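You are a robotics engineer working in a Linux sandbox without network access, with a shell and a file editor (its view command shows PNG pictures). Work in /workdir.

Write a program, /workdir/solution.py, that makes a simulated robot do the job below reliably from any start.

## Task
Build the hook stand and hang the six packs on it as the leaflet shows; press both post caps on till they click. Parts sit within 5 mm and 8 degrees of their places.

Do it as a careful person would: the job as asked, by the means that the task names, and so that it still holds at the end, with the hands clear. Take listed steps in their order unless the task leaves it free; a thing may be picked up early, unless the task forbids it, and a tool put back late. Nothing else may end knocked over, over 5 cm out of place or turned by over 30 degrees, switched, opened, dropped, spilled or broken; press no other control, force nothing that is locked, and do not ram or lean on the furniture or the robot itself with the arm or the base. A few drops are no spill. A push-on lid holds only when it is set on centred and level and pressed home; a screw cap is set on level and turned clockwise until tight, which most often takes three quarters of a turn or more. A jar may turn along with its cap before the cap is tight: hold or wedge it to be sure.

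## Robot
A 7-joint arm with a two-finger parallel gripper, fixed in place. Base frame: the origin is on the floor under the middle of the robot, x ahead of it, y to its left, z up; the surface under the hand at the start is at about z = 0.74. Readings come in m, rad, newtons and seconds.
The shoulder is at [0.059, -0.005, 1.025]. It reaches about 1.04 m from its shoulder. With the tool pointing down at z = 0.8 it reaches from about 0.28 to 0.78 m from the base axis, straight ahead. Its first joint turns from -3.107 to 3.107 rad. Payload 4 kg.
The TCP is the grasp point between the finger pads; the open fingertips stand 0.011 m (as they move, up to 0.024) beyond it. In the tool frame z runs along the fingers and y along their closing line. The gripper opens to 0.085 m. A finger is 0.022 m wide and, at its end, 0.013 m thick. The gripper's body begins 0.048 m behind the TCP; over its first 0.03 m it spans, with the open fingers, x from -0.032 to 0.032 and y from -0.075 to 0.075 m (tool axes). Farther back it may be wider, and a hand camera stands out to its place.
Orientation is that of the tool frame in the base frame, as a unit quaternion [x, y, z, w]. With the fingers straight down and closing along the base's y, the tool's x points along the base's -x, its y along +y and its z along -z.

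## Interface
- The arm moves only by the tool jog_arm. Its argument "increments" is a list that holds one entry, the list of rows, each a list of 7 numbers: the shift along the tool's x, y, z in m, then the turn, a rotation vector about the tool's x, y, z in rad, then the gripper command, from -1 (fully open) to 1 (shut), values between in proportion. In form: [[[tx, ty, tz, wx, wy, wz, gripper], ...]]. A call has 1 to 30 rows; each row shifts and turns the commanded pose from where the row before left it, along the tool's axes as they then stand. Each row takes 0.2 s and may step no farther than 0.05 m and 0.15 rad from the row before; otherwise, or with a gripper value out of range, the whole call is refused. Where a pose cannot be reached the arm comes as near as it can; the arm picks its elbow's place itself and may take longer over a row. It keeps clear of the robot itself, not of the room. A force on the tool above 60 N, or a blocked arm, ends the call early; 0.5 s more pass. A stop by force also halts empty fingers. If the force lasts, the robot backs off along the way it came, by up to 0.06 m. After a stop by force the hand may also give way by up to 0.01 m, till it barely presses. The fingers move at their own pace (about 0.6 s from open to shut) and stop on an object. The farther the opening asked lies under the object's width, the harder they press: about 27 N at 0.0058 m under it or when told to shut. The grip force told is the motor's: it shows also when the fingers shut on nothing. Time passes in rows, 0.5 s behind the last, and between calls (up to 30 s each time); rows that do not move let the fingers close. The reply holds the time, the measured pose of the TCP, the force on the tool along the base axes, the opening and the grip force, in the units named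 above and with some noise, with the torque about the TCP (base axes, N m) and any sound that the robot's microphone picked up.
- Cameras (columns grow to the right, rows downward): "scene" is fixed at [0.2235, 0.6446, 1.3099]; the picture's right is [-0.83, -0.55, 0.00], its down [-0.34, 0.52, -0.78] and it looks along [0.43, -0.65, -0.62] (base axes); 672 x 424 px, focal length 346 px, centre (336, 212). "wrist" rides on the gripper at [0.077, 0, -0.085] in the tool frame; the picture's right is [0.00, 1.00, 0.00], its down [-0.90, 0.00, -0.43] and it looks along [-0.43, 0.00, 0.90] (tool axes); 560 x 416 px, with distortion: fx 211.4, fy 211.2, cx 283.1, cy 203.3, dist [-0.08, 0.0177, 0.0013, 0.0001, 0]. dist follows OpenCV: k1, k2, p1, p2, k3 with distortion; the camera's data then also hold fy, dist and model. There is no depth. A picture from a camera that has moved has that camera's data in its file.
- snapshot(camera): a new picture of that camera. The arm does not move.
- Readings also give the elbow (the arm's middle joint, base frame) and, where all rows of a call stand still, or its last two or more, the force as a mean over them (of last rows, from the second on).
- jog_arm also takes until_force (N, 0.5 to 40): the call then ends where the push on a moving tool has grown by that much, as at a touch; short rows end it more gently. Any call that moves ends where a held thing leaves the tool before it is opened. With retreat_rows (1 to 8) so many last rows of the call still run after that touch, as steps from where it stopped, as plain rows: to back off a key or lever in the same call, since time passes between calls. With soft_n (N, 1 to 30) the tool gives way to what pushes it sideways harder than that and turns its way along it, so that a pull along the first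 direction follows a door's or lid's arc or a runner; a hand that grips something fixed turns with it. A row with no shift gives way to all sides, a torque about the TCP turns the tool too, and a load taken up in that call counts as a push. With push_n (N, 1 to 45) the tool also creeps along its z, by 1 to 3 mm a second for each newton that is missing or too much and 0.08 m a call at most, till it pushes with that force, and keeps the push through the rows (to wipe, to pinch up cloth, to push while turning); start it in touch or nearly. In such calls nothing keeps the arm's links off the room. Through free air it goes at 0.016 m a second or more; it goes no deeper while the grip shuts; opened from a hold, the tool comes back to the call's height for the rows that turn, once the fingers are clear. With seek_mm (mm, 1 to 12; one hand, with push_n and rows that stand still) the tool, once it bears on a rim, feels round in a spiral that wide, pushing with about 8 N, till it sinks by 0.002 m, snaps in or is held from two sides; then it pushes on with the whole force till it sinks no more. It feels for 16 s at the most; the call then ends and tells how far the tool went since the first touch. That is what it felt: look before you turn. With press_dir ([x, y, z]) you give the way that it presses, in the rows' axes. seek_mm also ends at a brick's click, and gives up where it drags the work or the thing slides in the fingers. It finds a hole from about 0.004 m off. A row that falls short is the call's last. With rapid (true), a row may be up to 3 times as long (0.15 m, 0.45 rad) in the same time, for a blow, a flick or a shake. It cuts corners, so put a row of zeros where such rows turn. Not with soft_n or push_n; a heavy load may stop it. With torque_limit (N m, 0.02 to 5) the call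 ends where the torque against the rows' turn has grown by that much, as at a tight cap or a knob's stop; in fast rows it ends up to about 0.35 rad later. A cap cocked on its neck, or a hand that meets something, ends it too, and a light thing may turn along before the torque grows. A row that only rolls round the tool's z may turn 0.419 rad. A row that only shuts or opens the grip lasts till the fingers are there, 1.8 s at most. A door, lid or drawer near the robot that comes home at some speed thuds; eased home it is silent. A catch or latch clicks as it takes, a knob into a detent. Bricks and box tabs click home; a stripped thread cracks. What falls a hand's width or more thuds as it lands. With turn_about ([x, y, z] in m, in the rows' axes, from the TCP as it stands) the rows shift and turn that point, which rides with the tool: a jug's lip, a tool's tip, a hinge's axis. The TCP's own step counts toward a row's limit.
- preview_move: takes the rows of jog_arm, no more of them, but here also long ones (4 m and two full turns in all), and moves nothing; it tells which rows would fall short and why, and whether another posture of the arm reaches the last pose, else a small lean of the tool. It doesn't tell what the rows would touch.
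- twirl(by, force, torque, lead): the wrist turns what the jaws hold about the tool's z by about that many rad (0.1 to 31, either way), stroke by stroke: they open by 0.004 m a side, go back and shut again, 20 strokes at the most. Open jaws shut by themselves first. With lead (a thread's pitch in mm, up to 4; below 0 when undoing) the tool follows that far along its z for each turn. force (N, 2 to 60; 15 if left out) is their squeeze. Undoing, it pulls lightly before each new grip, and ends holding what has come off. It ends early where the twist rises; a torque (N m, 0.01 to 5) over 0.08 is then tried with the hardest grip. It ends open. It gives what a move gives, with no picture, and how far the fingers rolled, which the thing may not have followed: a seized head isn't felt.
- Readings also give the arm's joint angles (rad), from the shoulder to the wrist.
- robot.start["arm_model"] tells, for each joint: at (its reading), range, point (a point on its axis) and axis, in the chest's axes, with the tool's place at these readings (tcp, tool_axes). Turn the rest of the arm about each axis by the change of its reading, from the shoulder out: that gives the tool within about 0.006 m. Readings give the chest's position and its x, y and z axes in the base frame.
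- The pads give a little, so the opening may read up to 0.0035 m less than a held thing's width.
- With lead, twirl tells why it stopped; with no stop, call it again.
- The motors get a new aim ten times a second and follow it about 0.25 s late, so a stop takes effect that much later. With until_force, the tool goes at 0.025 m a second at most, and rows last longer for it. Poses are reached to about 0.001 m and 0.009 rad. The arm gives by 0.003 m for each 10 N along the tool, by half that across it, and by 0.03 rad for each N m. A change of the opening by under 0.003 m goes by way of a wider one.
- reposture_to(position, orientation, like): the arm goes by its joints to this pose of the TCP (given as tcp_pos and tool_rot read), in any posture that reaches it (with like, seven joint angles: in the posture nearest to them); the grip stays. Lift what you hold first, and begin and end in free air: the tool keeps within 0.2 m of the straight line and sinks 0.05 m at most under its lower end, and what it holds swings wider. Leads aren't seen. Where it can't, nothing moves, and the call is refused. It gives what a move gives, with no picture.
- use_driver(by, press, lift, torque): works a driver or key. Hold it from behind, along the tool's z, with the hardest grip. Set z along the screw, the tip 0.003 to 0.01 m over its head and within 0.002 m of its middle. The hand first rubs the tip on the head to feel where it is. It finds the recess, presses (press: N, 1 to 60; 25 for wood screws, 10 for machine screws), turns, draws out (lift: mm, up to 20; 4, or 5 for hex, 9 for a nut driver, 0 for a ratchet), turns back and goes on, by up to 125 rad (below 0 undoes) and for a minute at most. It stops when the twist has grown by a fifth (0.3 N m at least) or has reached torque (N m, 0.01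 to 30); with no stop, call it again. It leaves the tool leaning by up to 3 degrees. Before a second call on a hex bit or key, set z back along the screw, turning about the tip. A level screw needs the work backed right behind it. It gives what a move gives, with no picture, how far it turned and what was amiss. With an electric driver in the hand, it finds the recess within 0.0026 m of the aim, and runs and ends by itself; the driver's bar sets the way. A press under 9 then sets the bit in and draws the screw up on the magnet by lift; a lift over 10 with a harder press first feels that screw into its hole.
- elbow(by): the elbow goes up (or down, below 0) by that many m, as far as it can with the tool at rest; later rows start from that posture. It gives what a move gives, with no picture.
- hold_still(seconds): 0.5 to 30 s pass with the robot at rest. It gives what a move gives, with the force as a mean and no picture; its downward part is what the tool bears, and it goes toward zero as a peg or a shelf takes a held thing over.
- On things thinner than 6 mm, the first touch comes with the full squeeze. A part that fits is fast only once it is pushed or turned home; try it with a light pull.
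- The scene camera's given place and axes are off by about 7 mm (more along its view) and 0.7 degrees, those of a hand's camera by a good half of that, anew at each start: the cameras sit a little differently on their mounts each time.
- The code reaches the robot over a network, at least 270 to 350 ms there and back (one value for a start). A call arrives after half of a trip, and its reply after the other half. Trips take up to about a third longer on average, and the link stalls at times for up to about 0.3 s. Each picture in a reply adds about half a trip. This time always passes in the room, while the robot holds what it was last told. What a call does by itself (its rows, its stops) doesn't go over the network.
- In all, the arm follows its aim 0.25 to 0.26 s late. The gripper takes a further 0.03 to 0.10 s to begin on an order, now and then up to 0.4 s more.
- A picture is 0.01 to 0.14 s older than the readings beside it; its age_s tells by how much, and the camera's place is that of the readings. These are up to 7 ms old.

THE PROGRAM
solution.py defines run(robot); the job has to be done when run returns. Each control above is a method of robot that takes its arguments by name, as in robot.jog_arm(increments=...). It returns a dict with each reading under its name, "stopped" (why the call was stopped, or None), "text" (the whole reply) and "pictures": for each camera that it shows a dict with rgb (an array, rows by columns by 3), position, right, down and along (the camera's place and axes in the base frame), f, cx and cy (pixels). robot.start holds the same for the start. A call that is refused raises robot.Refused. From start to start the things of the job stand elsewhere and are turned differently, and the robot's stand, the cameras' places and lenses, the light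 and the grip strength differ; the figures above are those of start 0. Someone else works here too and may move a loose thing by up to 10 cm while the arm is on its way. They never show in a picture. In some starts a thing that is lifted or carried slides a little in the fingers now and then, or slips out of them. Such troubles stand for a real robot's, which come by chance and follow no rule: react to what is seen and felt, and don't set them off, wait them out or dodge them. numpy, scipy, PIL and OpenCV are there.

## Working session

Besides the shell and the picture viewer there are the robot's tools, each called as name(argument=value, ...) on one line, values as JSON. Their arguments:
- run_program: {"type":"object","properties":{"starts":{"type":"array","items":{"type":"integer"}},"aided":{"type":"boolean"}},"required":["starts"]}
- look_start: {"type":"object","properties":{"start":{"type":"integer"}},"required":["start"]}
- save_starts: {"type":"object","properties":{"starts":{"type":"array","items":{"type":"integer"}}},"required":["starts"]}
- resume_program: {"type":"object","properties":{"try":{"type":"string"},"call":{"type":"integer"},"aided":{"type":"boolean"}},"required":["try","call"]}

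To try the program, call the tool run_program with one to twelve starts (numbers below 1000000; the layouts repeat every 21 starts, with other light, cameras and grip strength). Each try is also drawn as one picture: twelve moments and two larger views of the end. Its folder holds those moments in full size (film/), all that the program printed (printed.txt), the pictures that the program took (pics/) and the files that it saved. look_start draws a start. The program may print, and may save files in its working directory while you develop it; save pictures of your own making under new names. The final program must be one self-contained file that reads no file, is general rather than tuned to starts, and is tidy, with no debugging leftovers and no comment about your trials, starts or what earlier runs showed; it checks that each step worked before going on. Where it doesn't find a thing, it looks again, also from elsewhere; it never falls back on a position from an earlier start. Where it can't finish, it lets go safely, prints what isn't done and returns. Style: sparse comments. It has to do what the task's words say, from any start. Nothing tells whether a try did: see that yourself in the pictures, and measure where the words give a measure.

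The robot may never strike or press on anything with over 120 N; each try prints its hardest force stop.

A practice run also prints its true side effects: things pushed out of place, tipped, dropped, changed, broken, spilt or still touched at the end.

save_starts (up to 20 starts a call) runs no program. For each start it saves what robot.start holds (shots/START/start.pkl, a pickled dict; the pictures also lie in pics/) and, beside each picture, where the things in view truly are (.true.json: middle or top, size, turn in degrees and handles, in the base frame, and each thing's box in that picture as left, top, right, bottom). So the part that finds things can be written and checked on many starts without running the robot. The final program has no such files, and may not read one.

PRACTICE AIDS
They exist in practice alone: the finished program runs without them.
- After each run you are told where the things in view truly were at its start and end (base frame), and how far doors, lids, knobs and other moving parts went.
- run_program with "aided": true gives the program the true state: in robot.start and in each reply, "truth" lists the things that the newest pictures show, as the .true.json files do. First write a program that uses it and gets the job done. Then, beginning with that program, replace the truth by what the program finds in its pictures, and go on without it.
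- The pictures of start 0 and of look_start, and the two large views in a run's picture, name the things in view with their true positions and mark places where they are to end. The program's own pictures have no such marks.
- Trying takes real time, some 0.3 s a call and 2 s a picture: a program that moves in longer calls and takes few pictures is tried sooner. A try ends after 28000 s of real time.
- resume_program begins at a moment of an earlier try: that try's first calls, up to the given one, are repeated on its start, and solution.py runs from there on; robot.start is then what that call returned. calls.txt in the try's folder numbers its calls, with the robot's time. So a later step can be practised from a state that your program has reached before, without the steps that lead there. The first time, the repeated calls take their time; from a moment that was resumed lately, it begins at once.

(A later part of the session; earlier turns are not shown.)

run_program(starts=[0,1,2,3,5,7,10,14,15,17,18,20], aided=true)

```text
start 0: the program ran to its end; ended at 102 s after 46 calls; force stops 0; side effects: none; picture: runs/007_start0/film.png
truly, at the start (base frame, m): hook stand base middle [0.509, 0.039, 0.763], turned 177.0 degrees; notched bar middle [0.465, -0.153, 0.763], turned -1.0 degrees; stand post middle [0.502, -0.286, 0.845], turned -91.0 degrees; stand post middle [0.582, -0.288, 0.845], turned -91.0 degrees; display hook middle [0.726, 0.488, 0.758], turned 107.0 degrees; rim block pack middle [0.685, 0.266, 0.78], turned 92.0 degrees; rim block pack middle [0.418, 0.171, 0.789], turned 119.0 degrees; display hook middle [0.495, 0.479, 0.765], turned -158.0 degrees; drain powder pack middle [0.559, 0.205, 0.789], turned 77.0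 degrees; drain powder pack middle [0.496, 0.189, 0.789], turned -137.0 degrees; display hook middle [0.534, 0.321, 0.766], turned -112.0 degrees; camphor tablet pack middle [0.349, 0.203, 0.789], turned 110.0 degrees; camphor tablet pack middle [0.76, 0.315, 0.789], turned -140.0 degrees; header sign middle [0.463, -0.218, 0.801], turned -1.0 degrees; post cap middle [0.614, -0.306, 0.758], turned 6.0 degrees; post cap middle [0.385, -0.079, 0.75], turned 172.0 degrees
truly, at the end (base frame, m): hook stand base middle [0.509, 0.039, 0.763], turned 177.0 degrees; notched bar middle [0.465, -0.153, 0.763], turned -1.0 degrees; stand post middle [0.502, -0.286, 0.845], turned -91.0 degrees; stand post middle [0.582, -0.288, 0.845], turned -91.0 degrees; display hook middle [0.726, 0.488, 0.758], turned 107.0 degrees; rim block pack middle [0.685, 0.266, 0.78], turned 92.0 degrees; rim block pack middle [0.418, 0.171, 0.789], turned 119.0 degrees; display hook middle [0.495, 0.479, 0.765], turned -158.0 degrees; drain powder pack middle [0.559, 0.205, 0.789], turned 77.0 degrees; drain powder pack middle [0.496, 0.189, 0.789], turned -137.0 degrees; display hook middle [0.534, 0.321, 0.766], turned -112.0 degrees; camphor tablet pack middle [0.349, 0.203, 0.789], turned 110.0 degrees; camphor tablet pack middle [0.76, 0.315, 0.789], turned -140.0 degrees; header sign middle [0.463, -0.218, 0.801], turned -1.0 degrees; post cap middle [0.614, -0.306, 0.758], turned 6.0 degrees; post cap middle [0.385, -0.079, 0.75], turned 172.0 degrees

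start 1: the program ran to its end; ended at 107 s after 48 calls; force stops 0; side effects: none; picture: runs/007_start1/film.png
truly, at the start (base frame, m): hook stand base middle [0.52, 0.111, 0.763], turned -93.0 degrees; notched bar middle [0.494, -0.103, 0.763], turned -3.0 degrees; stand post middle [0.526, -0.237, 0.845], turned -93.0 degrees; stand post middle [0.606, -0.242, 0.845], turned -93.0 degrees; display hook middle [0.271, 0.396, 0.746], turned -99.0 degrees; rim block pack middle [0.452, 0.296, 0.789], turned 180.0 degrees; rim block pack middle [0.461, 0.47, 0.797], turned 96.0 degrees; display hook middle [0.631, 0.268, 0.761], turned -176.0 degrees; drain powder pack middle [0.33, 0.086, 0.789], turned -111.0 degrees; drain powder pack middle [0.333, 0.195, 0.789], turned 154.0 degrees; display hook middle [0.635, 0.554, 0.761], turned 110.0 degrees; camphor tablet pack middle [0.419, 0.576, 0.789], turned -24.0 degrees; camphor tablet pack middle [0.306, 0.556, 0.789], turned 80.0 degrees; header sign middle [0.49, -0.168, 0.801], turned -3.0 degrees; post cap middle [0.39, 0.019, 0.75], turned 179.0 degrees; post cap middle [0.347, -0.32, 0.75], turned 168.0 degrees
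truly, at the end (base frame, m): hook stand base middle [0.52, 0.111, 0.763], turned -93.0 degrees; notched bar middle [0.494, -0.103, 0.763], turned -3.0 degrees; stand post middle [0.526, -0.237, 0.845], turned -93.0 degrees; stand post middle [0.606, -0.242, 0.845], turned -93.0 degrees; display hook middle [0.271, 0.396, 0.746], turned -99.0 degrees; rim block pack middle [0.452, 0.296, 0.789], turned 180.0 degrees; rim block pack middle [0.461, 0.47, 0.797], turned 96.0 degrees; display hook middle [0.631, 0.268, 0.761], turned -176.0 degrees; drain powder pack middle [0.33, 0.086, 0.789], turned -111.0 degrees; drain powder pack middle [0.333, 0.195, 0.789], turned 154.0 degrees; display hook middle [0.635, 0.554, 0.761], turned 110.0 degrees; camphor tablet pack middle [0.419, 0.576, 0.789], turned -24.0 degrees; camphor tablet pack middle [0.306, 0.556, 0.789], turned 80.0 degrees; header sign middle [0.49, -0.168, 0.801], turned -3.0 degrees; post cap middle [0.39, 0.019, 0.75], turned 179.0 degrees; post cap middle [0.347, -0.32, 0.75], turned 168.0 degrees

start 2: the program ran to its end; ended at 104 s after 47 calls; force stops 0; side effects: none; picture: runs/007_start2/film.png
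truly, at the start (base frame, m): hook stand base middle [0.55, 0.07, 0.763], turned -95.0 degrees; notched bar middle [0.307, -0.247, 0.755], turned -87.0 degrees; stand post middle [0.525, -0.277, 0.845], turned -90.0 degrees; stand post middle [0.605, -0.277, 0.845], turned -90.0 degrees; display hook middle [0.398, 0.357, 0.772], turned -139.0 degrees; rim block pack middle [0.355, 0.02, 0.789], turned 73.0 degrees; rim block pack middle [0.4, 0.486, 0.797], turned -90.0 degrees; display hook middle [0.706, 0.402, 0.746], turned 132.0 degrees; drain powder pack middle [0.327, 0.112, 0.789], turned 132.0 degrees; drain powder pack middle [0.315, 0.251, 0.789], turned 147.0 degrees; display hook middle [0.48, 0.331, 0.766], turned -174.0 degrees; camphor tablet pack middle [0.308, 0.415, 0.789], turned -85.0 degrees; camphor tablet pack middle [0.396, 0.191, 0.789], turned 78.0 degrees; header sign middle [0.485, -0.21, 0.801], turned 0.0 degrees; post cap middle [0.672, -0.334, 0.75], turned -31.0 degrees; post cap middle [0.528, -0.358, 0.75], turned 116.0 degrees
truly, at the end (base frame, m): hook stand base middle [0.55, 0.07, 0.763], turned -95.0 degrees; notched bar middle [0.307, -0.247, 0.755], turned -87.0 degrees; stand post middle [0.525, -0.277, 0.845], turned -90.0 degrees; stand post middle [0.605, -0.277, 0.845], turned -90.0 degrees; display hook middle [0.398, 0.357, 0.772], turned -139.0 degrees; rim block pack middle [0.355, 0.02, 0.789], turned 73.0 degrees; rim block pack middle [0.4, 0.486, 0.797], turned -90.0 degrees; display hook middle [0.706, 0.402, 0.746], turned 132.0 degrees; drain powder pack middle [0.327, 0.112, 0.789], turned 132.0 degrees; drain powder pack middle [0.315, 0.251, 0.789], turned 147.0 degrees; display hook middle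 [0.48, 0.331, 0.766], turned -174.0 degrees; camphor tablet pack middle [0.308, 0.415, 0.789], turned -85.0 degrees; camphor tablet pack middle [0.396, 0.191, 0.789], turned 78.0 degrees; header sign middle [0.485, -0.21, 0.801], turned 0.0 degrees; post cap middle [0.672, -0.334, 0.75], turned -31.0 degrees; post cap middle [0.528, -0.358, 0.75], turned 116.0 degrees

start 3: the program ran to its end; ended at 97 s after 47 calls; force stops 0; side effects: none; picture: runs/007_start3/film.png
truly, at the start (base frame, m): hook stand base middle [0.412, 0.436, 0.763], turned -41.0 degrees; notched bar middle [0.742, 0.158, 0.755], turned 47.0 degrees; stand post middle [0.638, 0.175, 0.845], turned -45.0 degrees; stand post middle [0.694, 0.232, 0.845], turned -45.0 degrees; display hook middle [0.276, 0.799, 0.758], turned 68.0 degrees; rim block pack middle [0.317, 0.66, 0.797], turned 131.0 degrees; rim block pack middle [0.123, 0.603, 0.797], turned 136.0 degrees; display hook middle [0.18, 0.651, 0.766], turned -141.0 degrees; drain powder pack middle [0.291, 0.301, 0.789], turned 31.0 degrees; drain powder pack middle [0.198, 0.545, 0.797], turned -32.0 degrees; display hook middle [0.24, 0.367, 0.758], turned 35.0 degrees; camphor tablet pack middle [0.033, 0.675, 0.794], turned 143.0 degrees; camphor tablet pack middle [0.301, 0.526, 0.759], turned -148.0 degrees; header sign middle [0.562, 0.194, 0.801], turned 45.0 degrees; post cap middle [0.429, 0.076, 0.75], turned 11.0 degrees; post cap middle [0.383, 0.298, 0.75], turned 37.0 degrees
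truly, at the end (base frame, m): hook stand base middle [0.412, 0.436, 0.763], turned -41.0 degrees; notched bar middle [0.742, 0.158, 0.755], turned 47.0 degrees; stand post middle [0.638, 0.175, 0.845], turned -45.0 degrees; stand post middle [0.694, 0.232, 0.845], turned -45.0 degrees; display hook middle [0.276, 0.799, 0.758], turned 68.0 degrees; rim block pack middle [0.317, 0.66, 0.797], turned 131.0 degrees; rim block pack middle [0.123, 0.603, 0.797], turned 136.0 degrees; display hook middle [0.18, 0.651, 0.766], turned -141.0 degrees; drain powder pack middle [0.291, 0.301, 0.789], turned 31.0 degrees; drain powder pack middle [0.198, 0.545, 0.797], turned -32.0 degrees; display hook middle [0.24, 0.367, 0.758], turned 35.0 degrees; camphor tablet pack middle [0.033, 0.675, 0.794], turned 143.0 degrees; camphor tablet pack middle [0.301, 0.526, 0.759], turned -148.0 degrees; header sign middle [0.562, 0.194, 0.801], turned 45.0 degrees; post cap middle [0.429, 0.076, 0.75], turned 11.0 degrees; post cap middle [0.383, 0.298, 0.75], turned 37.0 degrees

start 5: the program ran to its end; ended at 100 s after 49 calls; force stops 0; side effects: none; picture: runs/007_start5/film.png
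truly, at the start (base frame, m): hook stand base middle [0.328, 0.421, 0.763], turned -137.0 degrees; notched bar middle [0.461, 0.368, 0.755], turned 51.0 degrees; stand post middle [0.631, 0.218, 0.845], turned -51.0 degrees; stand post middle [0.693, 0.269, 0.845], turned -51.0 degrees; display hook middle [0.132, 0.865, 0.758], turned 135.0 degrees; rim block pack middle [0.192, 0.499, 0.789], turned -144.0 degrees; rim block pack middle [0.179, 0.636, 0.797], turned -6.0 degrees; display hook middle [0.467, 0.587, 0.758], turned 76.0 degrees; drain powder pack middle [0.244, 0.552, 0.789], turned 28.0 degrees; drain powder pack middle [0.324, 0.864, 0.789], turned 106.0 degrees; display hook middle [0.109, 0.702, 0.766], turned 27.0 degrees; camphor tablet pack middle [0.127, 0.465, 0.789], turned 25.0 degrees; camphor tablet pack middle [0.212, 0.69, 0.797], turned -61.0 degrees; header sign middle [0.558, 0.245, 0.801], turned 39.0 degrees; post cap middle [0.634, 0.4, 0.758], turned 164.0 degrees; post cap middle [0.491, 0.28, 0.758], turned -10.0 degrees
truly, at the end (base frame, m): hook stand base middle [0.328, 0.421, 0.763], turned -137.0 degrees; notched bar middle [0.461, 0.368, 0.755], turned 51.0 degrees; stand post middle [0.631, 0.218, 0.845], turned -51.0 degrees; stand post middle [0.693, 0.269, 0.845], turned -51.0 degrees; display hook middle [0.132, 0.865, 0.758], turned 135.0 degrees; rim block pack middle [0.192, 0.499, 0.789], turned -144.0 degrees; rim block pack middle [0.179, 0.636, 0.797], turned -6.0 degrees; display hook middle [0.467, 0.587, 0.758], turned 76.0 degrees; drain powder pack middle [0.244, 0.552, 0.789], turned 28.0 degrees; drain powder pack middle [0.324, 0.864, 0.789], turned 106.0 degrees; display hook middle [0.109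, 0.702, 0.766], turned 27.0 degrees; camphor tablet pack middle [0.127, 0.465, 0.789], turned 25.0 degrees; camphor tablet pack middle [0.212, 0.69, 0.797], turned -61.0 degrees; header sign middle [0.558, 0.245, 0.801], turned 39.0 degrees; post cap middle [0.634, 0.4, 0.758], turned 164.0 degrees; post cap middle [0.491, 0.28, 0.758], turned -10.0 degrees

start 7: the program ran to its end; ended at 102 s after 46 calls; force stops 0; side effects: none; picture: runs/007_start7/film.png
truly, at the start (base frame, m): hook stand base middle [0.388, -0.265, 0.763], turned -133.0 degrees; notched bar middle [0.205, -0.41, 0.763], turned -45.0 degrees; stand post middle [0.14, -0.532, 0.845], turned -135.0 degrees; stand post middle [0.197, -0.588, 0.845], turned -135.0 degrees; display hook middle [0.547, -0.069, 0.766], turned 124.0 degrees; rim block pack middle [0.323, -0.03, 0.789], turned 89.0 degrees; rim block pack middle [0.478, 0.129, 0.789], turned 6.0 degrees; display hook middle [0.769, -0.096, 0.758], turned -39.0 degrees; drain powder pack middle [0.17, -0.183, 0.789], turned 118.0 degrees; drain powder pack middle [0.578, 0.17, 0.789], turned 110.0 degrees; display hook middle [0.599, -0.126, 0.766], turned 114.0 degrees; camphor tablet pack middle [0.339, -0.109, 0.789], turned 50.0 degrees; camphor tablet pack middle [0.58, -0.254, 0.793], turned 63.0 degrees; header sign middle [0.159, -0.456, 0.801], turned -45.0 degrees; post cap middle [-0.029, -0.442, 0.75], turned 86.0 degrees; post cap middle [0.133, -0.241, 0.75], turned 71.0 degrees
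truly, at the end (base frame, m): hook stand base middle [0.388, -0.265, 0.763], turned -133.0 degrees; notched bar middle [0.205, -0.41, 0.763], turned -45.0 degrees; stand post middle [0.14, -0.532, 0.845], turned -135.0 degrees; stand post middle [0.197, -0.588, 0.845], turned -135.0 degrees; display hook middle [0.547, -0.069, 0.766], turned 124.0 degrees; rim block pack middle [0.323, -0.03, 0.789], turned 89.0 degrees; rim block pack middle [0.478, 0.129, 0.789], turned 6.0 degrees; display hook middle [0.769, -0.096, 0.758], turned -39.0 degrees; drain powder pack middle [0.17, -0.183, 0.789], turned 118.0 degrees; drain powder pack middle [0.578, 0.17, 0.789], turned 110.0 degrees; display hook middle [0.599, -0.126, 0.766], turned 114.0 degrees; camphor tablet pack middle [0.339, -0.109, 0.789], turned 50.0 degrees; camphor tablet pack middle [0.58, -0.254, 0.793], turned 63.0 degrees; header sign middle [0.159, -0.456, 0.801], turned -45.0 degrees; post cap middle [-0.029, -0.442, 0.75], turned 86.0 degrees; post cap middle [0.133, -0.241, 0.75], turned 71.0 degrees

start 10: the program ran to its end; ended at 99 s after 49 calls; force stops 0; side effects: none; picture: runs/007_start10/film.png
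truly, at the start (base frame, m): hook stand base middle [0.457, 0.009, 0.763], turned 95.0 degrees; notched bar middle [0.535, -0.195, 0.763], turned 0.0 degrees; stand post middle [0.575, -0.327, 0.845], turned -90.0 degrees; stand post middle [0.655, -0.327, 0.845], turned -90.0 degrees; display hook middle [0.434, 0.268, 0.761], turned -68.0 degrees; rim block pack middle [0.531, 0.374, 0.797], turned -97.0 degrees; rim block pack middle [0.646, 0.158, 0.789], turned 70.0 degrees; display hook middle [0.58, 0.319, 0.766], turned -1.0 degrees; drain powder pack middle [0.637, 0.02, 0.789], turned 113.0 degrees; drain powder pack middle [0.337, 0.302, 0.789], turned 96.0 degrees; display hook middle [0.739, 0.313, 0.758], turned -5.0 degrees; camphor tablet pack middle [0.56, 0.23, 0.797], turned 126.0 degrees; camphor tablet pack middle [0.356, 0.502, 0.789], turned -72.0 degrees; header sign middle [0.535, -0.26, 0.801], turned 0.0 degrees; post cap middle [0.651, -0.09, 0.75], turned -172.0 degrees; post cap middle [0.47, -0.401, 0.75], turned -148.0 degrees
truly, at the end (base frame, m): hook stand base middle [0.457, 0.009, 0.763], turned 95.0 degrees; notched bar middle [0.535, -0.195, 0.763], turned 0.0 degrees; stand post middle [0.575, -0.327, 0.845], turned -90.0 degrees; stand post middle [0.655, -0.327, 0.845], turned -90.0 degrees; display hook middle [0.434, 0.268, 0.761], turned -68.0 degrees; rim block pack middle [0.531, 0.374, 0.797], turned -97.0 degrees; rim block pack middle [0.646, 0.158, 0.789], turned 70.0 degrees; display hook middle [0.58, 0.319, 0.766], turned -1.0 degrees; drain powder pack middle [0.637, 0.02, 0.789], turned 113.0 degrees; drain powder pack middle [0.337, 0.302, 0.789], turned 96.0 degrees; display hook middle [0.739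, 0.313, 0.758], turned -5.0 degrees; camphor tablet pack middle [0.56, 0.23, 0.797], turned 126.0 degrees; camphor tablet pack middle [0.356, 0.502, 0.789], turned -72.0 degrees; header sign middle [0.535, -0.26, 0.801], turned 0.0 degrees; post cap middle [0.651, -0.09, 0.75], turned -172.0 degrees; post cap middle [0.47, -0.401, 0.75], turned -148.0 degrees

start 14: the program ran to its end; ended at 109 s after 47 calls; force stops 0; side effects: none; picture: runs/007_start14/film.png
truly, at the start (base frame, m): hook stand base middle [0.555, 0.056, 0.763], turned 164.0 degrees; notched bar middle [0.529, -0.358, 0.755], turned 169.0 degrees; stand post middle [0.588, -0.275, 0.845], turned -90.0 degrees; stand post middle [0.668, -0.275, 0.845], turned -90.0 degrees; display hook middle [0.566, 0.247, 0.75], turned 32.0 degrees; rim block pack middle [0.444, 0.383, 0.797], turned 83.0 degrees; rim block pack middle [0.529, 0.352, 0.797], turned 174.0 degrees; display hook middle [0.717, 0.374, 0.762], turned -58.0 degrees; drain powder pack middle [0.396, 0.551, 0.789], turned 168.0 degrees; drain powder pack middle [0.348, 0.393, 0.789], turned -2.0 degrees; display hook middle [0.455, 0.306, 0.762], turned 82.0 degrees; camphor tablet pack middle [0.749, 0.516, 0.75], turned -69.0 degrees; camphor tablet pack middle [0.355, 0.291, 0.789], turned 98.0 degrees; header sign middle [0.548, -0.208, 0.801], turned 0.0 degrees; post cap middle [0.359, -0.12, 0.75], turned 2.0 degrees; post cap middle [0.572, -0.165, 0.758], turned 72.0 degrees
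truly, at the end (base frame, m): hook stand base middle [0.555, 0.056, 0.763], turned 164.0 degrees; notched bar middle [0.529, -0.358, 0.755], turned 169.0 degrees; stand post middle [0.588, -0.275, 0.845], turned -90.0 degrees; stand post middle [0.668, -0.275, 0.845], turned -90.0 degrees; display hook middle [0.566, 0.247, 0.75], turned 32.0 degrees; rim block pack middle [0.444, 0.383, 0.797], turned 83.0 degrees; rim block pack middle [0.529, 0.352, 0.797], turned 174.0 degrees; display hook middle [0.717, 0.374, 0.762], turned -58.0 degrees; drain powder pack middle [0.396, 0.551, 0.789], turned 168.0 degrees; drain powder pack middle [0.348, 0.393, 0.789], turned -2.0 degrees; display hook middle [0.455, 0.306, 0.762], turned 82.0 degrees; camphor tablet pack middle [0.749, 0.516, 0.75], turned -69.0 degrees; camphor tablet pack middle [0.355, 0.291, 0.789], turned 98.0 degrees; header sign middle [0.548, -0.208, 0.801], turned 0.0 degrees; post cap middle [0.359, -0.12, 0.75], turned 2.0 degrees

start 15: the program ran to its end; ended at 105 s after 45 calls; force stops 0; side effects: none; picture: runs/007_start15/film.png
truly, at the start (base frame, m): hook stand base middle [0.615, 0.187, 0.763], turned -98.0 degrees; notched bar middle [0.385, -0.034, 0.763], turned 101.0 degrees; stand post middle [0.575, -0.177, 0.845], turned -90.0 degrees; stand post middle [0.655, -0.177, 0.845], turned -90.0 degrees; display hook middle [0.749, 0.467, 0.758], turned 173.0 degrees; rim block pack middle [0.543, 0.424, 0.797], turned -157.0 degrees; rim block pack middle [0.439, 0.637, 0.779], turned -25.0 degrees; display hook middle [0.777, 0.567, 0.758], turned 55.0 degrees; drain powder pack middle [0.477, 0.171, 0.789], turned 6.0 degrees; drain powder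 pack middle [0.319, 0.431, 0.75], turned 31.0 degrees; display hook middle [0.582, 0.545, 0.766], turned 105.0 degrees; camphor tablet pack middle [0.613, 0.394, 0.797], turned -67.0 degrees; camphor tablet pack middle [0.437, 0.26, 0.789], turned -93.0 degrees; header sign middle [0.535, -0.11, 0.801], turned 0.0 degrees; post cap middle [0.715, -0.128, 0.75], turned 146.0 degrees; post cap middle [0.531, -0.184, 0.758], turned -92.0 degrees
truly, at the end (base frame, m): hook stand base middle [0.615, 0.187, 0.763], turned -98.0 degrees; notched bar middle [0.385, -0.034, 0.763], turned 101.0 degrees; stand post middle [0.575, -0.177, 0.845], turned -90.0 degrees; stand post middle [0.655, -0.177, 0.845], turned -90.0 degrees; display hook middle [0.749, 0.467, 0.758], turned 173.0 degrees; rim block pack middle [0.543, 0.424, 0.797], turned -157.0 degrees; rim block pack middle [0.439, 0.637, 0.779], turned -25.0 degrees; display hook middle [0.777, 0.567, 0.758], turned 55.0 degrees; drain powder pack middle [0.477, 0.171, 0.789], turned 6.0 degrees; drain powder pack middle [0.319, 0.431, 0.75], turned 31.0 degrees; camphor tablet pack middle [0.613, 0.394, 0.797], turned -67.0 degrees; camphor tablet pack middle [0.437, 0.26, 0.789], turned -93.0 degrees; header sign middle [0.535, -0.11, 0.801], turned 0.0 degrees; post cap middle [0.715, -0.128, 0.75], turned 146.0 degrees; post cap middle [0.531, -0.184, 0.758], turned -92.0 degrees

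start 17: the program ran to its end; ended at 96 s after 51 calls; force stops 0; side effects: none; picture: runs/007_start17/film.png
truly, at the start (base frame, m): hook stand base middle [0.286, 0.402, 0.763], turned -134.0 degrees; notched bar middle [0.516, 0.24, 0.763], turned 45.0 degrees; stand post middle [0.638, 0.175, 0.845], turned -45.0 degrees; stand post middle [0.694, 0.232, 0.845], turned -45.0 degrees; display hook middle [0.112, 0.694, 0.766], turned 108.0 degrees; rim block pack middle [0.158, 0.616, 0.797], turned 98.0 degrees; rim block pack middle [0.306, 0.744, 0.781], turned 128.0 degrees; display hook middle [-0.011, 0.642, 0.758], turned 137.0 degrees; drain powder pack middle [0.213, 0.483, 0.789], turned -149.0 degrees; drain powder pack middle [0.213, 0.664, 0.797], turned -128.0 degrees; display hook middle [0.172, 0.572, 0.755], turned -93.0 degrees; camphor tablet pack middle [0.032, 0.457, 0.789], turned 171.0 degrees; camphor tablet pack middle [0.367, 0.313, 0.789], turned -106.0 degrees; header sign middle [0.562, 0.194, 0.801], turned 45.0 degrees; post cap middle [0.348, 0.176, 0.75], turned 131.0 degrees; post cap middle [0.778, 0.256, 0.75], turned -172.0 degrees
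truly, at the end (base frame, m): hook stand base middle [0.286, 0.402, 0.763], turned -134.0 degrees; notched bar middle [0.516, 0.24, 0.763], turned 45.0 degrees; stand post middle [0.638, 0.175, 0.845], turned -45.0 degrees; stand post middle [0.694, 0.232, 0.845], turned -45.0 degrees; display hook middle [0.112, 0.694, 0.766], turned 108.0 degrees; rim block pack middle [0.158, 0.616, 0.797], turned 98.0 degrees; rim block pack middle [0.306, 0.744, 0.781], turned 128.0 degrees; display hook middle [-0.011, 0.642, 0.758], turned 137.0 degrees; drain powder pack middle [0.213, 0.483, 0.789], turned -149.0 degrees; drain powder pack middle [0.213, 0.664, 0.797], turned -128.0 degrees; display hook middle [0.172, 0.572, 0.755], turned -93.0 degrees; camphor tablet pack middle [0.032, 0.457, 0.789], turned 171.0 degrees; camphor tablet pack middle [0.367, 0.313, 0.789], turned -106.0 degrees; header sign middle [0.562, 0.194, 0.801], turned 45.0 degrees; post cap middle [0.348, 0.176, 0.75], turned 131.0 degrees; post cap middle [0.778, 0.256, 0.75], turned -172.0 degrees

start 18: the program ran to its end; ended at 98 s after 48 calls; force stops 0; side effects: none; picture: runs/007_start18/film.png
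truly, at the start (base frame, m): hook stand base middle [0.47, 0.136, 0.763], turned -92.0 degrees; notched bar middle [0.49, -0.049, 0.755], turned 0.0 degrees; stand post middle [0.475, -0.227, 0.845], turned -90.0 degrees; stand post middle [0.555, -0.227, 0.845], turned -90.0 degrees; display hook middle [0.398, 0.524, 0.752], turned 59.0 degrees; rim block pack middle [0.727, 0.509, 0.789], turned -92.0 degrees; rim block pack middle [0.244, 0.336, 0.793], turned -22.0 degrees; display hook middle [0.386, 0.352, 0.773], turned -49.0 degrees; drain powder pack middle [0.529, 0.393, 0.797], turned -3.0 degrees; drain powder pack middle [0.342, 0.196, 0.789], turned 50.0 degrees; display hook middle [0.603, 0.164, 0.758], turned 1.0 degrees; camphor tablet pack middle [0.309, 0.606, 0.756], turned -30.0 degrees; camphor tablet pack middle [0.274, 0.239, 0.789], turned 143.0 degrees; header sign middle [0.435, -0.16, 0.801], turned 0.0 degrees; post cap middle [0.265, 0.054, 0.75], turned 77.0 degrees; post cap middle [0.483, -0.124, 0.758], turned 122.0 degrees
truly, at the end (base frame, m): hook stand base middle [0.47, 0.136, 0.763], turned -92.0 degrees; notched bar middle [0.49, -0.049, 0.755], turned 0.0 degrees; stand post middle [0.475, -0.227, 0.845], turned -90.0 degrees; stand post middle [0.555, -0.227, 0.845], turned -90.0 degrees; display hook middle [0.398, 0.524, 0.752], turned 59.0 degrees; rim block pack middle [0.727, 0.509, 0.789], turned -92.0 degrees; rim block pack middle [0.244, 0.336, 0.793], turned -22.0 degrees; display hook middle [0.386, 0.352, 0.773], turned -49.0 degrees; drain powder pack middle [0.529, 0.393, 0.797], turned -3.0 degrees; drain powder pack middle [0.342, 0.196, 0.789], turned 50.0 degrees; display hook middle [0.603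, 0.164, 0.758], turned 1.0 degrees; camphor tablet pack middle [0.309, 0.606, 0.756], turned -30.0 degrees; camphor tablet pack middle [0.274, 0.239, 0.789], turned 143.0 degrees; header sign middle [0.435, -0.16, 0.801], turned 0.0 degrees; post cap middle [0.265, 0.054, 0.75], turned 77.0 degrees; post cap middle [0.483, -0.124, 0.758], turned 122.0 degrees

start 20: the program ran to its end; ended at 104 s after 48 calls; force stops 0; side effects: none; picture: runs/007_start20/film.png
truly, at the start (base frame, m): hook stand base middle [0.506, 0.128, 0.763], turned -99.0 degrees; notched bar middle [0.43, -0.098, 0.763], turned -3.0 degrees; stand post middle [0.463, -0.232, 0.845], turned -93.0 degrees; stand post middle [0.543, -0.236, 0.845], turned -93.0 degrees; display hook middle [0.309, 0.342, 0.772], turned -179.0 degrees; rim block pack middle [0.256, 0.442, 0.794], turned -180.0 degrees; rim block pack middle [0.449, 0.385, 0.797], turned 70.0 degrees; display hook middle [0.626, 0.451, 0.758], turned -6.0 degrees; drain powder pack middle [0.336, 0.129, 0.789], turned 49.0 degrees; drain powder pack middle [0.261, 0.261, 0.789], turned 122.0 degrees; display hook middle [0.488, 0.46, 0.766], turned 86.0 degrees; camphor tablet pack middle [0.296, 0.609, 0.789], turned 110.0 degrees; camphor tablet pack middle [0.334, 0.252, 0.789], turned 25.0 degrees; header sign middle [0.426, -0.163, 0.801], turned -3.0 degrees; post cap middle [0.622, -0.182, 0.75], turned 11.0 degrees; post cap middle [0.6, -0.271, 0.751], turned 99.0 degrees
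truly, at the end (base frame, m): hook stand base middle [0.506, 0.128, 0.763], turned -99.0 degrees; notched bar middle [0.43, -0.098, 0.763], turned -3.0 degrees; stand post middle [0.463, -0.232, 0.845], turned -93.0 degrees; stand post middle [0.543, -0.236, 0.845], turned -93.0 degrees; display hook middle [0.309, 0.342, 0.772], turned -179.0 degrees; rim block pack middle [0.256, 0.442, 0.794], turned -180.0 degrees; rim block pack middle [0.449, 0.385, 0.797], turned 70.0 degrees; display hook middle [0.626, 0.451, 0.758], turned -6.0 degrees; drain powder pack middle [0.336, 0.129, 0.789], turned 49.0 degrees; drain powder pack middle [0.261, 0.261, 0.789], turned 122.0 degrees; display hook middle [0.488, 0.46, 0.766], turned 86.0 degrees; camphor tablet pack middle [0.296, 0.609, 0.789], turned 110.0 degrees; camphor tablet pack middle [0.334, 0.252, 0.789], turned 25.0 degrees; header sign middle [0.426, -0.163, 0.801], turned -3.0 degrees; post cap middle [0.622, -0.182, 0.75], turned 11.0 degrees; post cap middle [0.6, -0.271, 0.751], turned 99.0 degrees
```

```bash
cd /workdir; ls runs | tr '\n' ' '; cat runs/*7_start14/log.txt | cut -c1-170
```

```text
003_start0 004_start21 005_start14 006_start15 006_start3 006_start7 007_start0 007_start1 007_start10 007_start14 007_start15 007_start17 007_start18 007_start2 007_start20 007_start3 007_start5 007_start7 ring 10.9 1.5 [-0.9   0.    0.22  1.64 -0.06  1.14  0.18] [ 0.263 -0.376  1.133] [ 0.9 -0.3  0.6 -1.6  1.6  0.7]
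ring 16.2 1.6 [-0.07 -0.06 -0.06  1.7  -0.    1.13  0.01] [ 0.458 -0.     1.133] [ 0.1  1.2  0.4 -0.7  0.5 -0.3]
ring 22.2 1.7 [ 0.81  0.02 -0.31  1.63  0.07  1.14 -0.17] [0.263 0.375 1.133] [-0.5  1.   0.5 -0.1 -0.5  0.6]
view 27.7 1.9 [ 0.69  0.95  0.    0.8   0.02  1.02 -0.06] [0.652 0.481 0.923] [-0.4  1.1  0.6 -1.2  0.2  0.4]
view 32.6 2.0 [ 0.94  0.6  -0.02  1.51  0.08  0.68 -0.15] [0.428 0.495 0.923] [-0.5  1.  -0.2 -0.7 -0.3 -0.7]
view 39.7 2.1 [ 0.94  0.36  0.    1.94  0.49  0.76 -1.5 ] [0.394 0.285 0.923] [ 0.6  0.7  0.8  0.3  1.8 -0.3]
view 46.9 2.3 [ 0.44  0.59 -0.01  1.52  0.04  0.67 -0.07] [0.616 0.26  0.923] [-0.2  1.2  0.7 -1.  -1.2 -0.9]
view 56.2 2.4 [ 0.54  0.74  0.06  1.27  0.29  1.31 -2.17] [0.555 0.168 0.908] [ 0.8 -0.5  1.1 -0.9  2.5  0.7]
view 61.6 2.6 [ 1.44  0.26  0.84  2.2   0.7   0.69 -2.72] [0.43  0.097 0.96 ] [ 0.7 -0.4  1.4 -0.7  1.1  0. ]
view 67.8 2.7 [ 0.94  0.48  1.03  1.77 -0.37  1.04 -2.69] [0.493 0.067 0.959] [-0.2 -1.2  0.6  0.1  1.3  1.6]
view 83.2 2.9 [ 0.02  0.56 -0.01  1.54 -0.06  1.04  1.57] [0.555 0.036 0.912] [-1.2 -0.   0.   1.7 -0.6  0.5]
view 90.0 3.0 [-0.78  0.16  0.05  1.94 -0.44  0.95  1.44] [ 0.396 -0.209  0.993] [-0.2  1.   0.2 -0.8  0.4  1.7]
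view 97.0 3.2 [-0.4   0.47  0.01  1.42 -0.04  0.89  0.07] [ 0.616 -0.23   1.013] [ 0.7  0.6  1.  -1.   0.2 -0.4]
```

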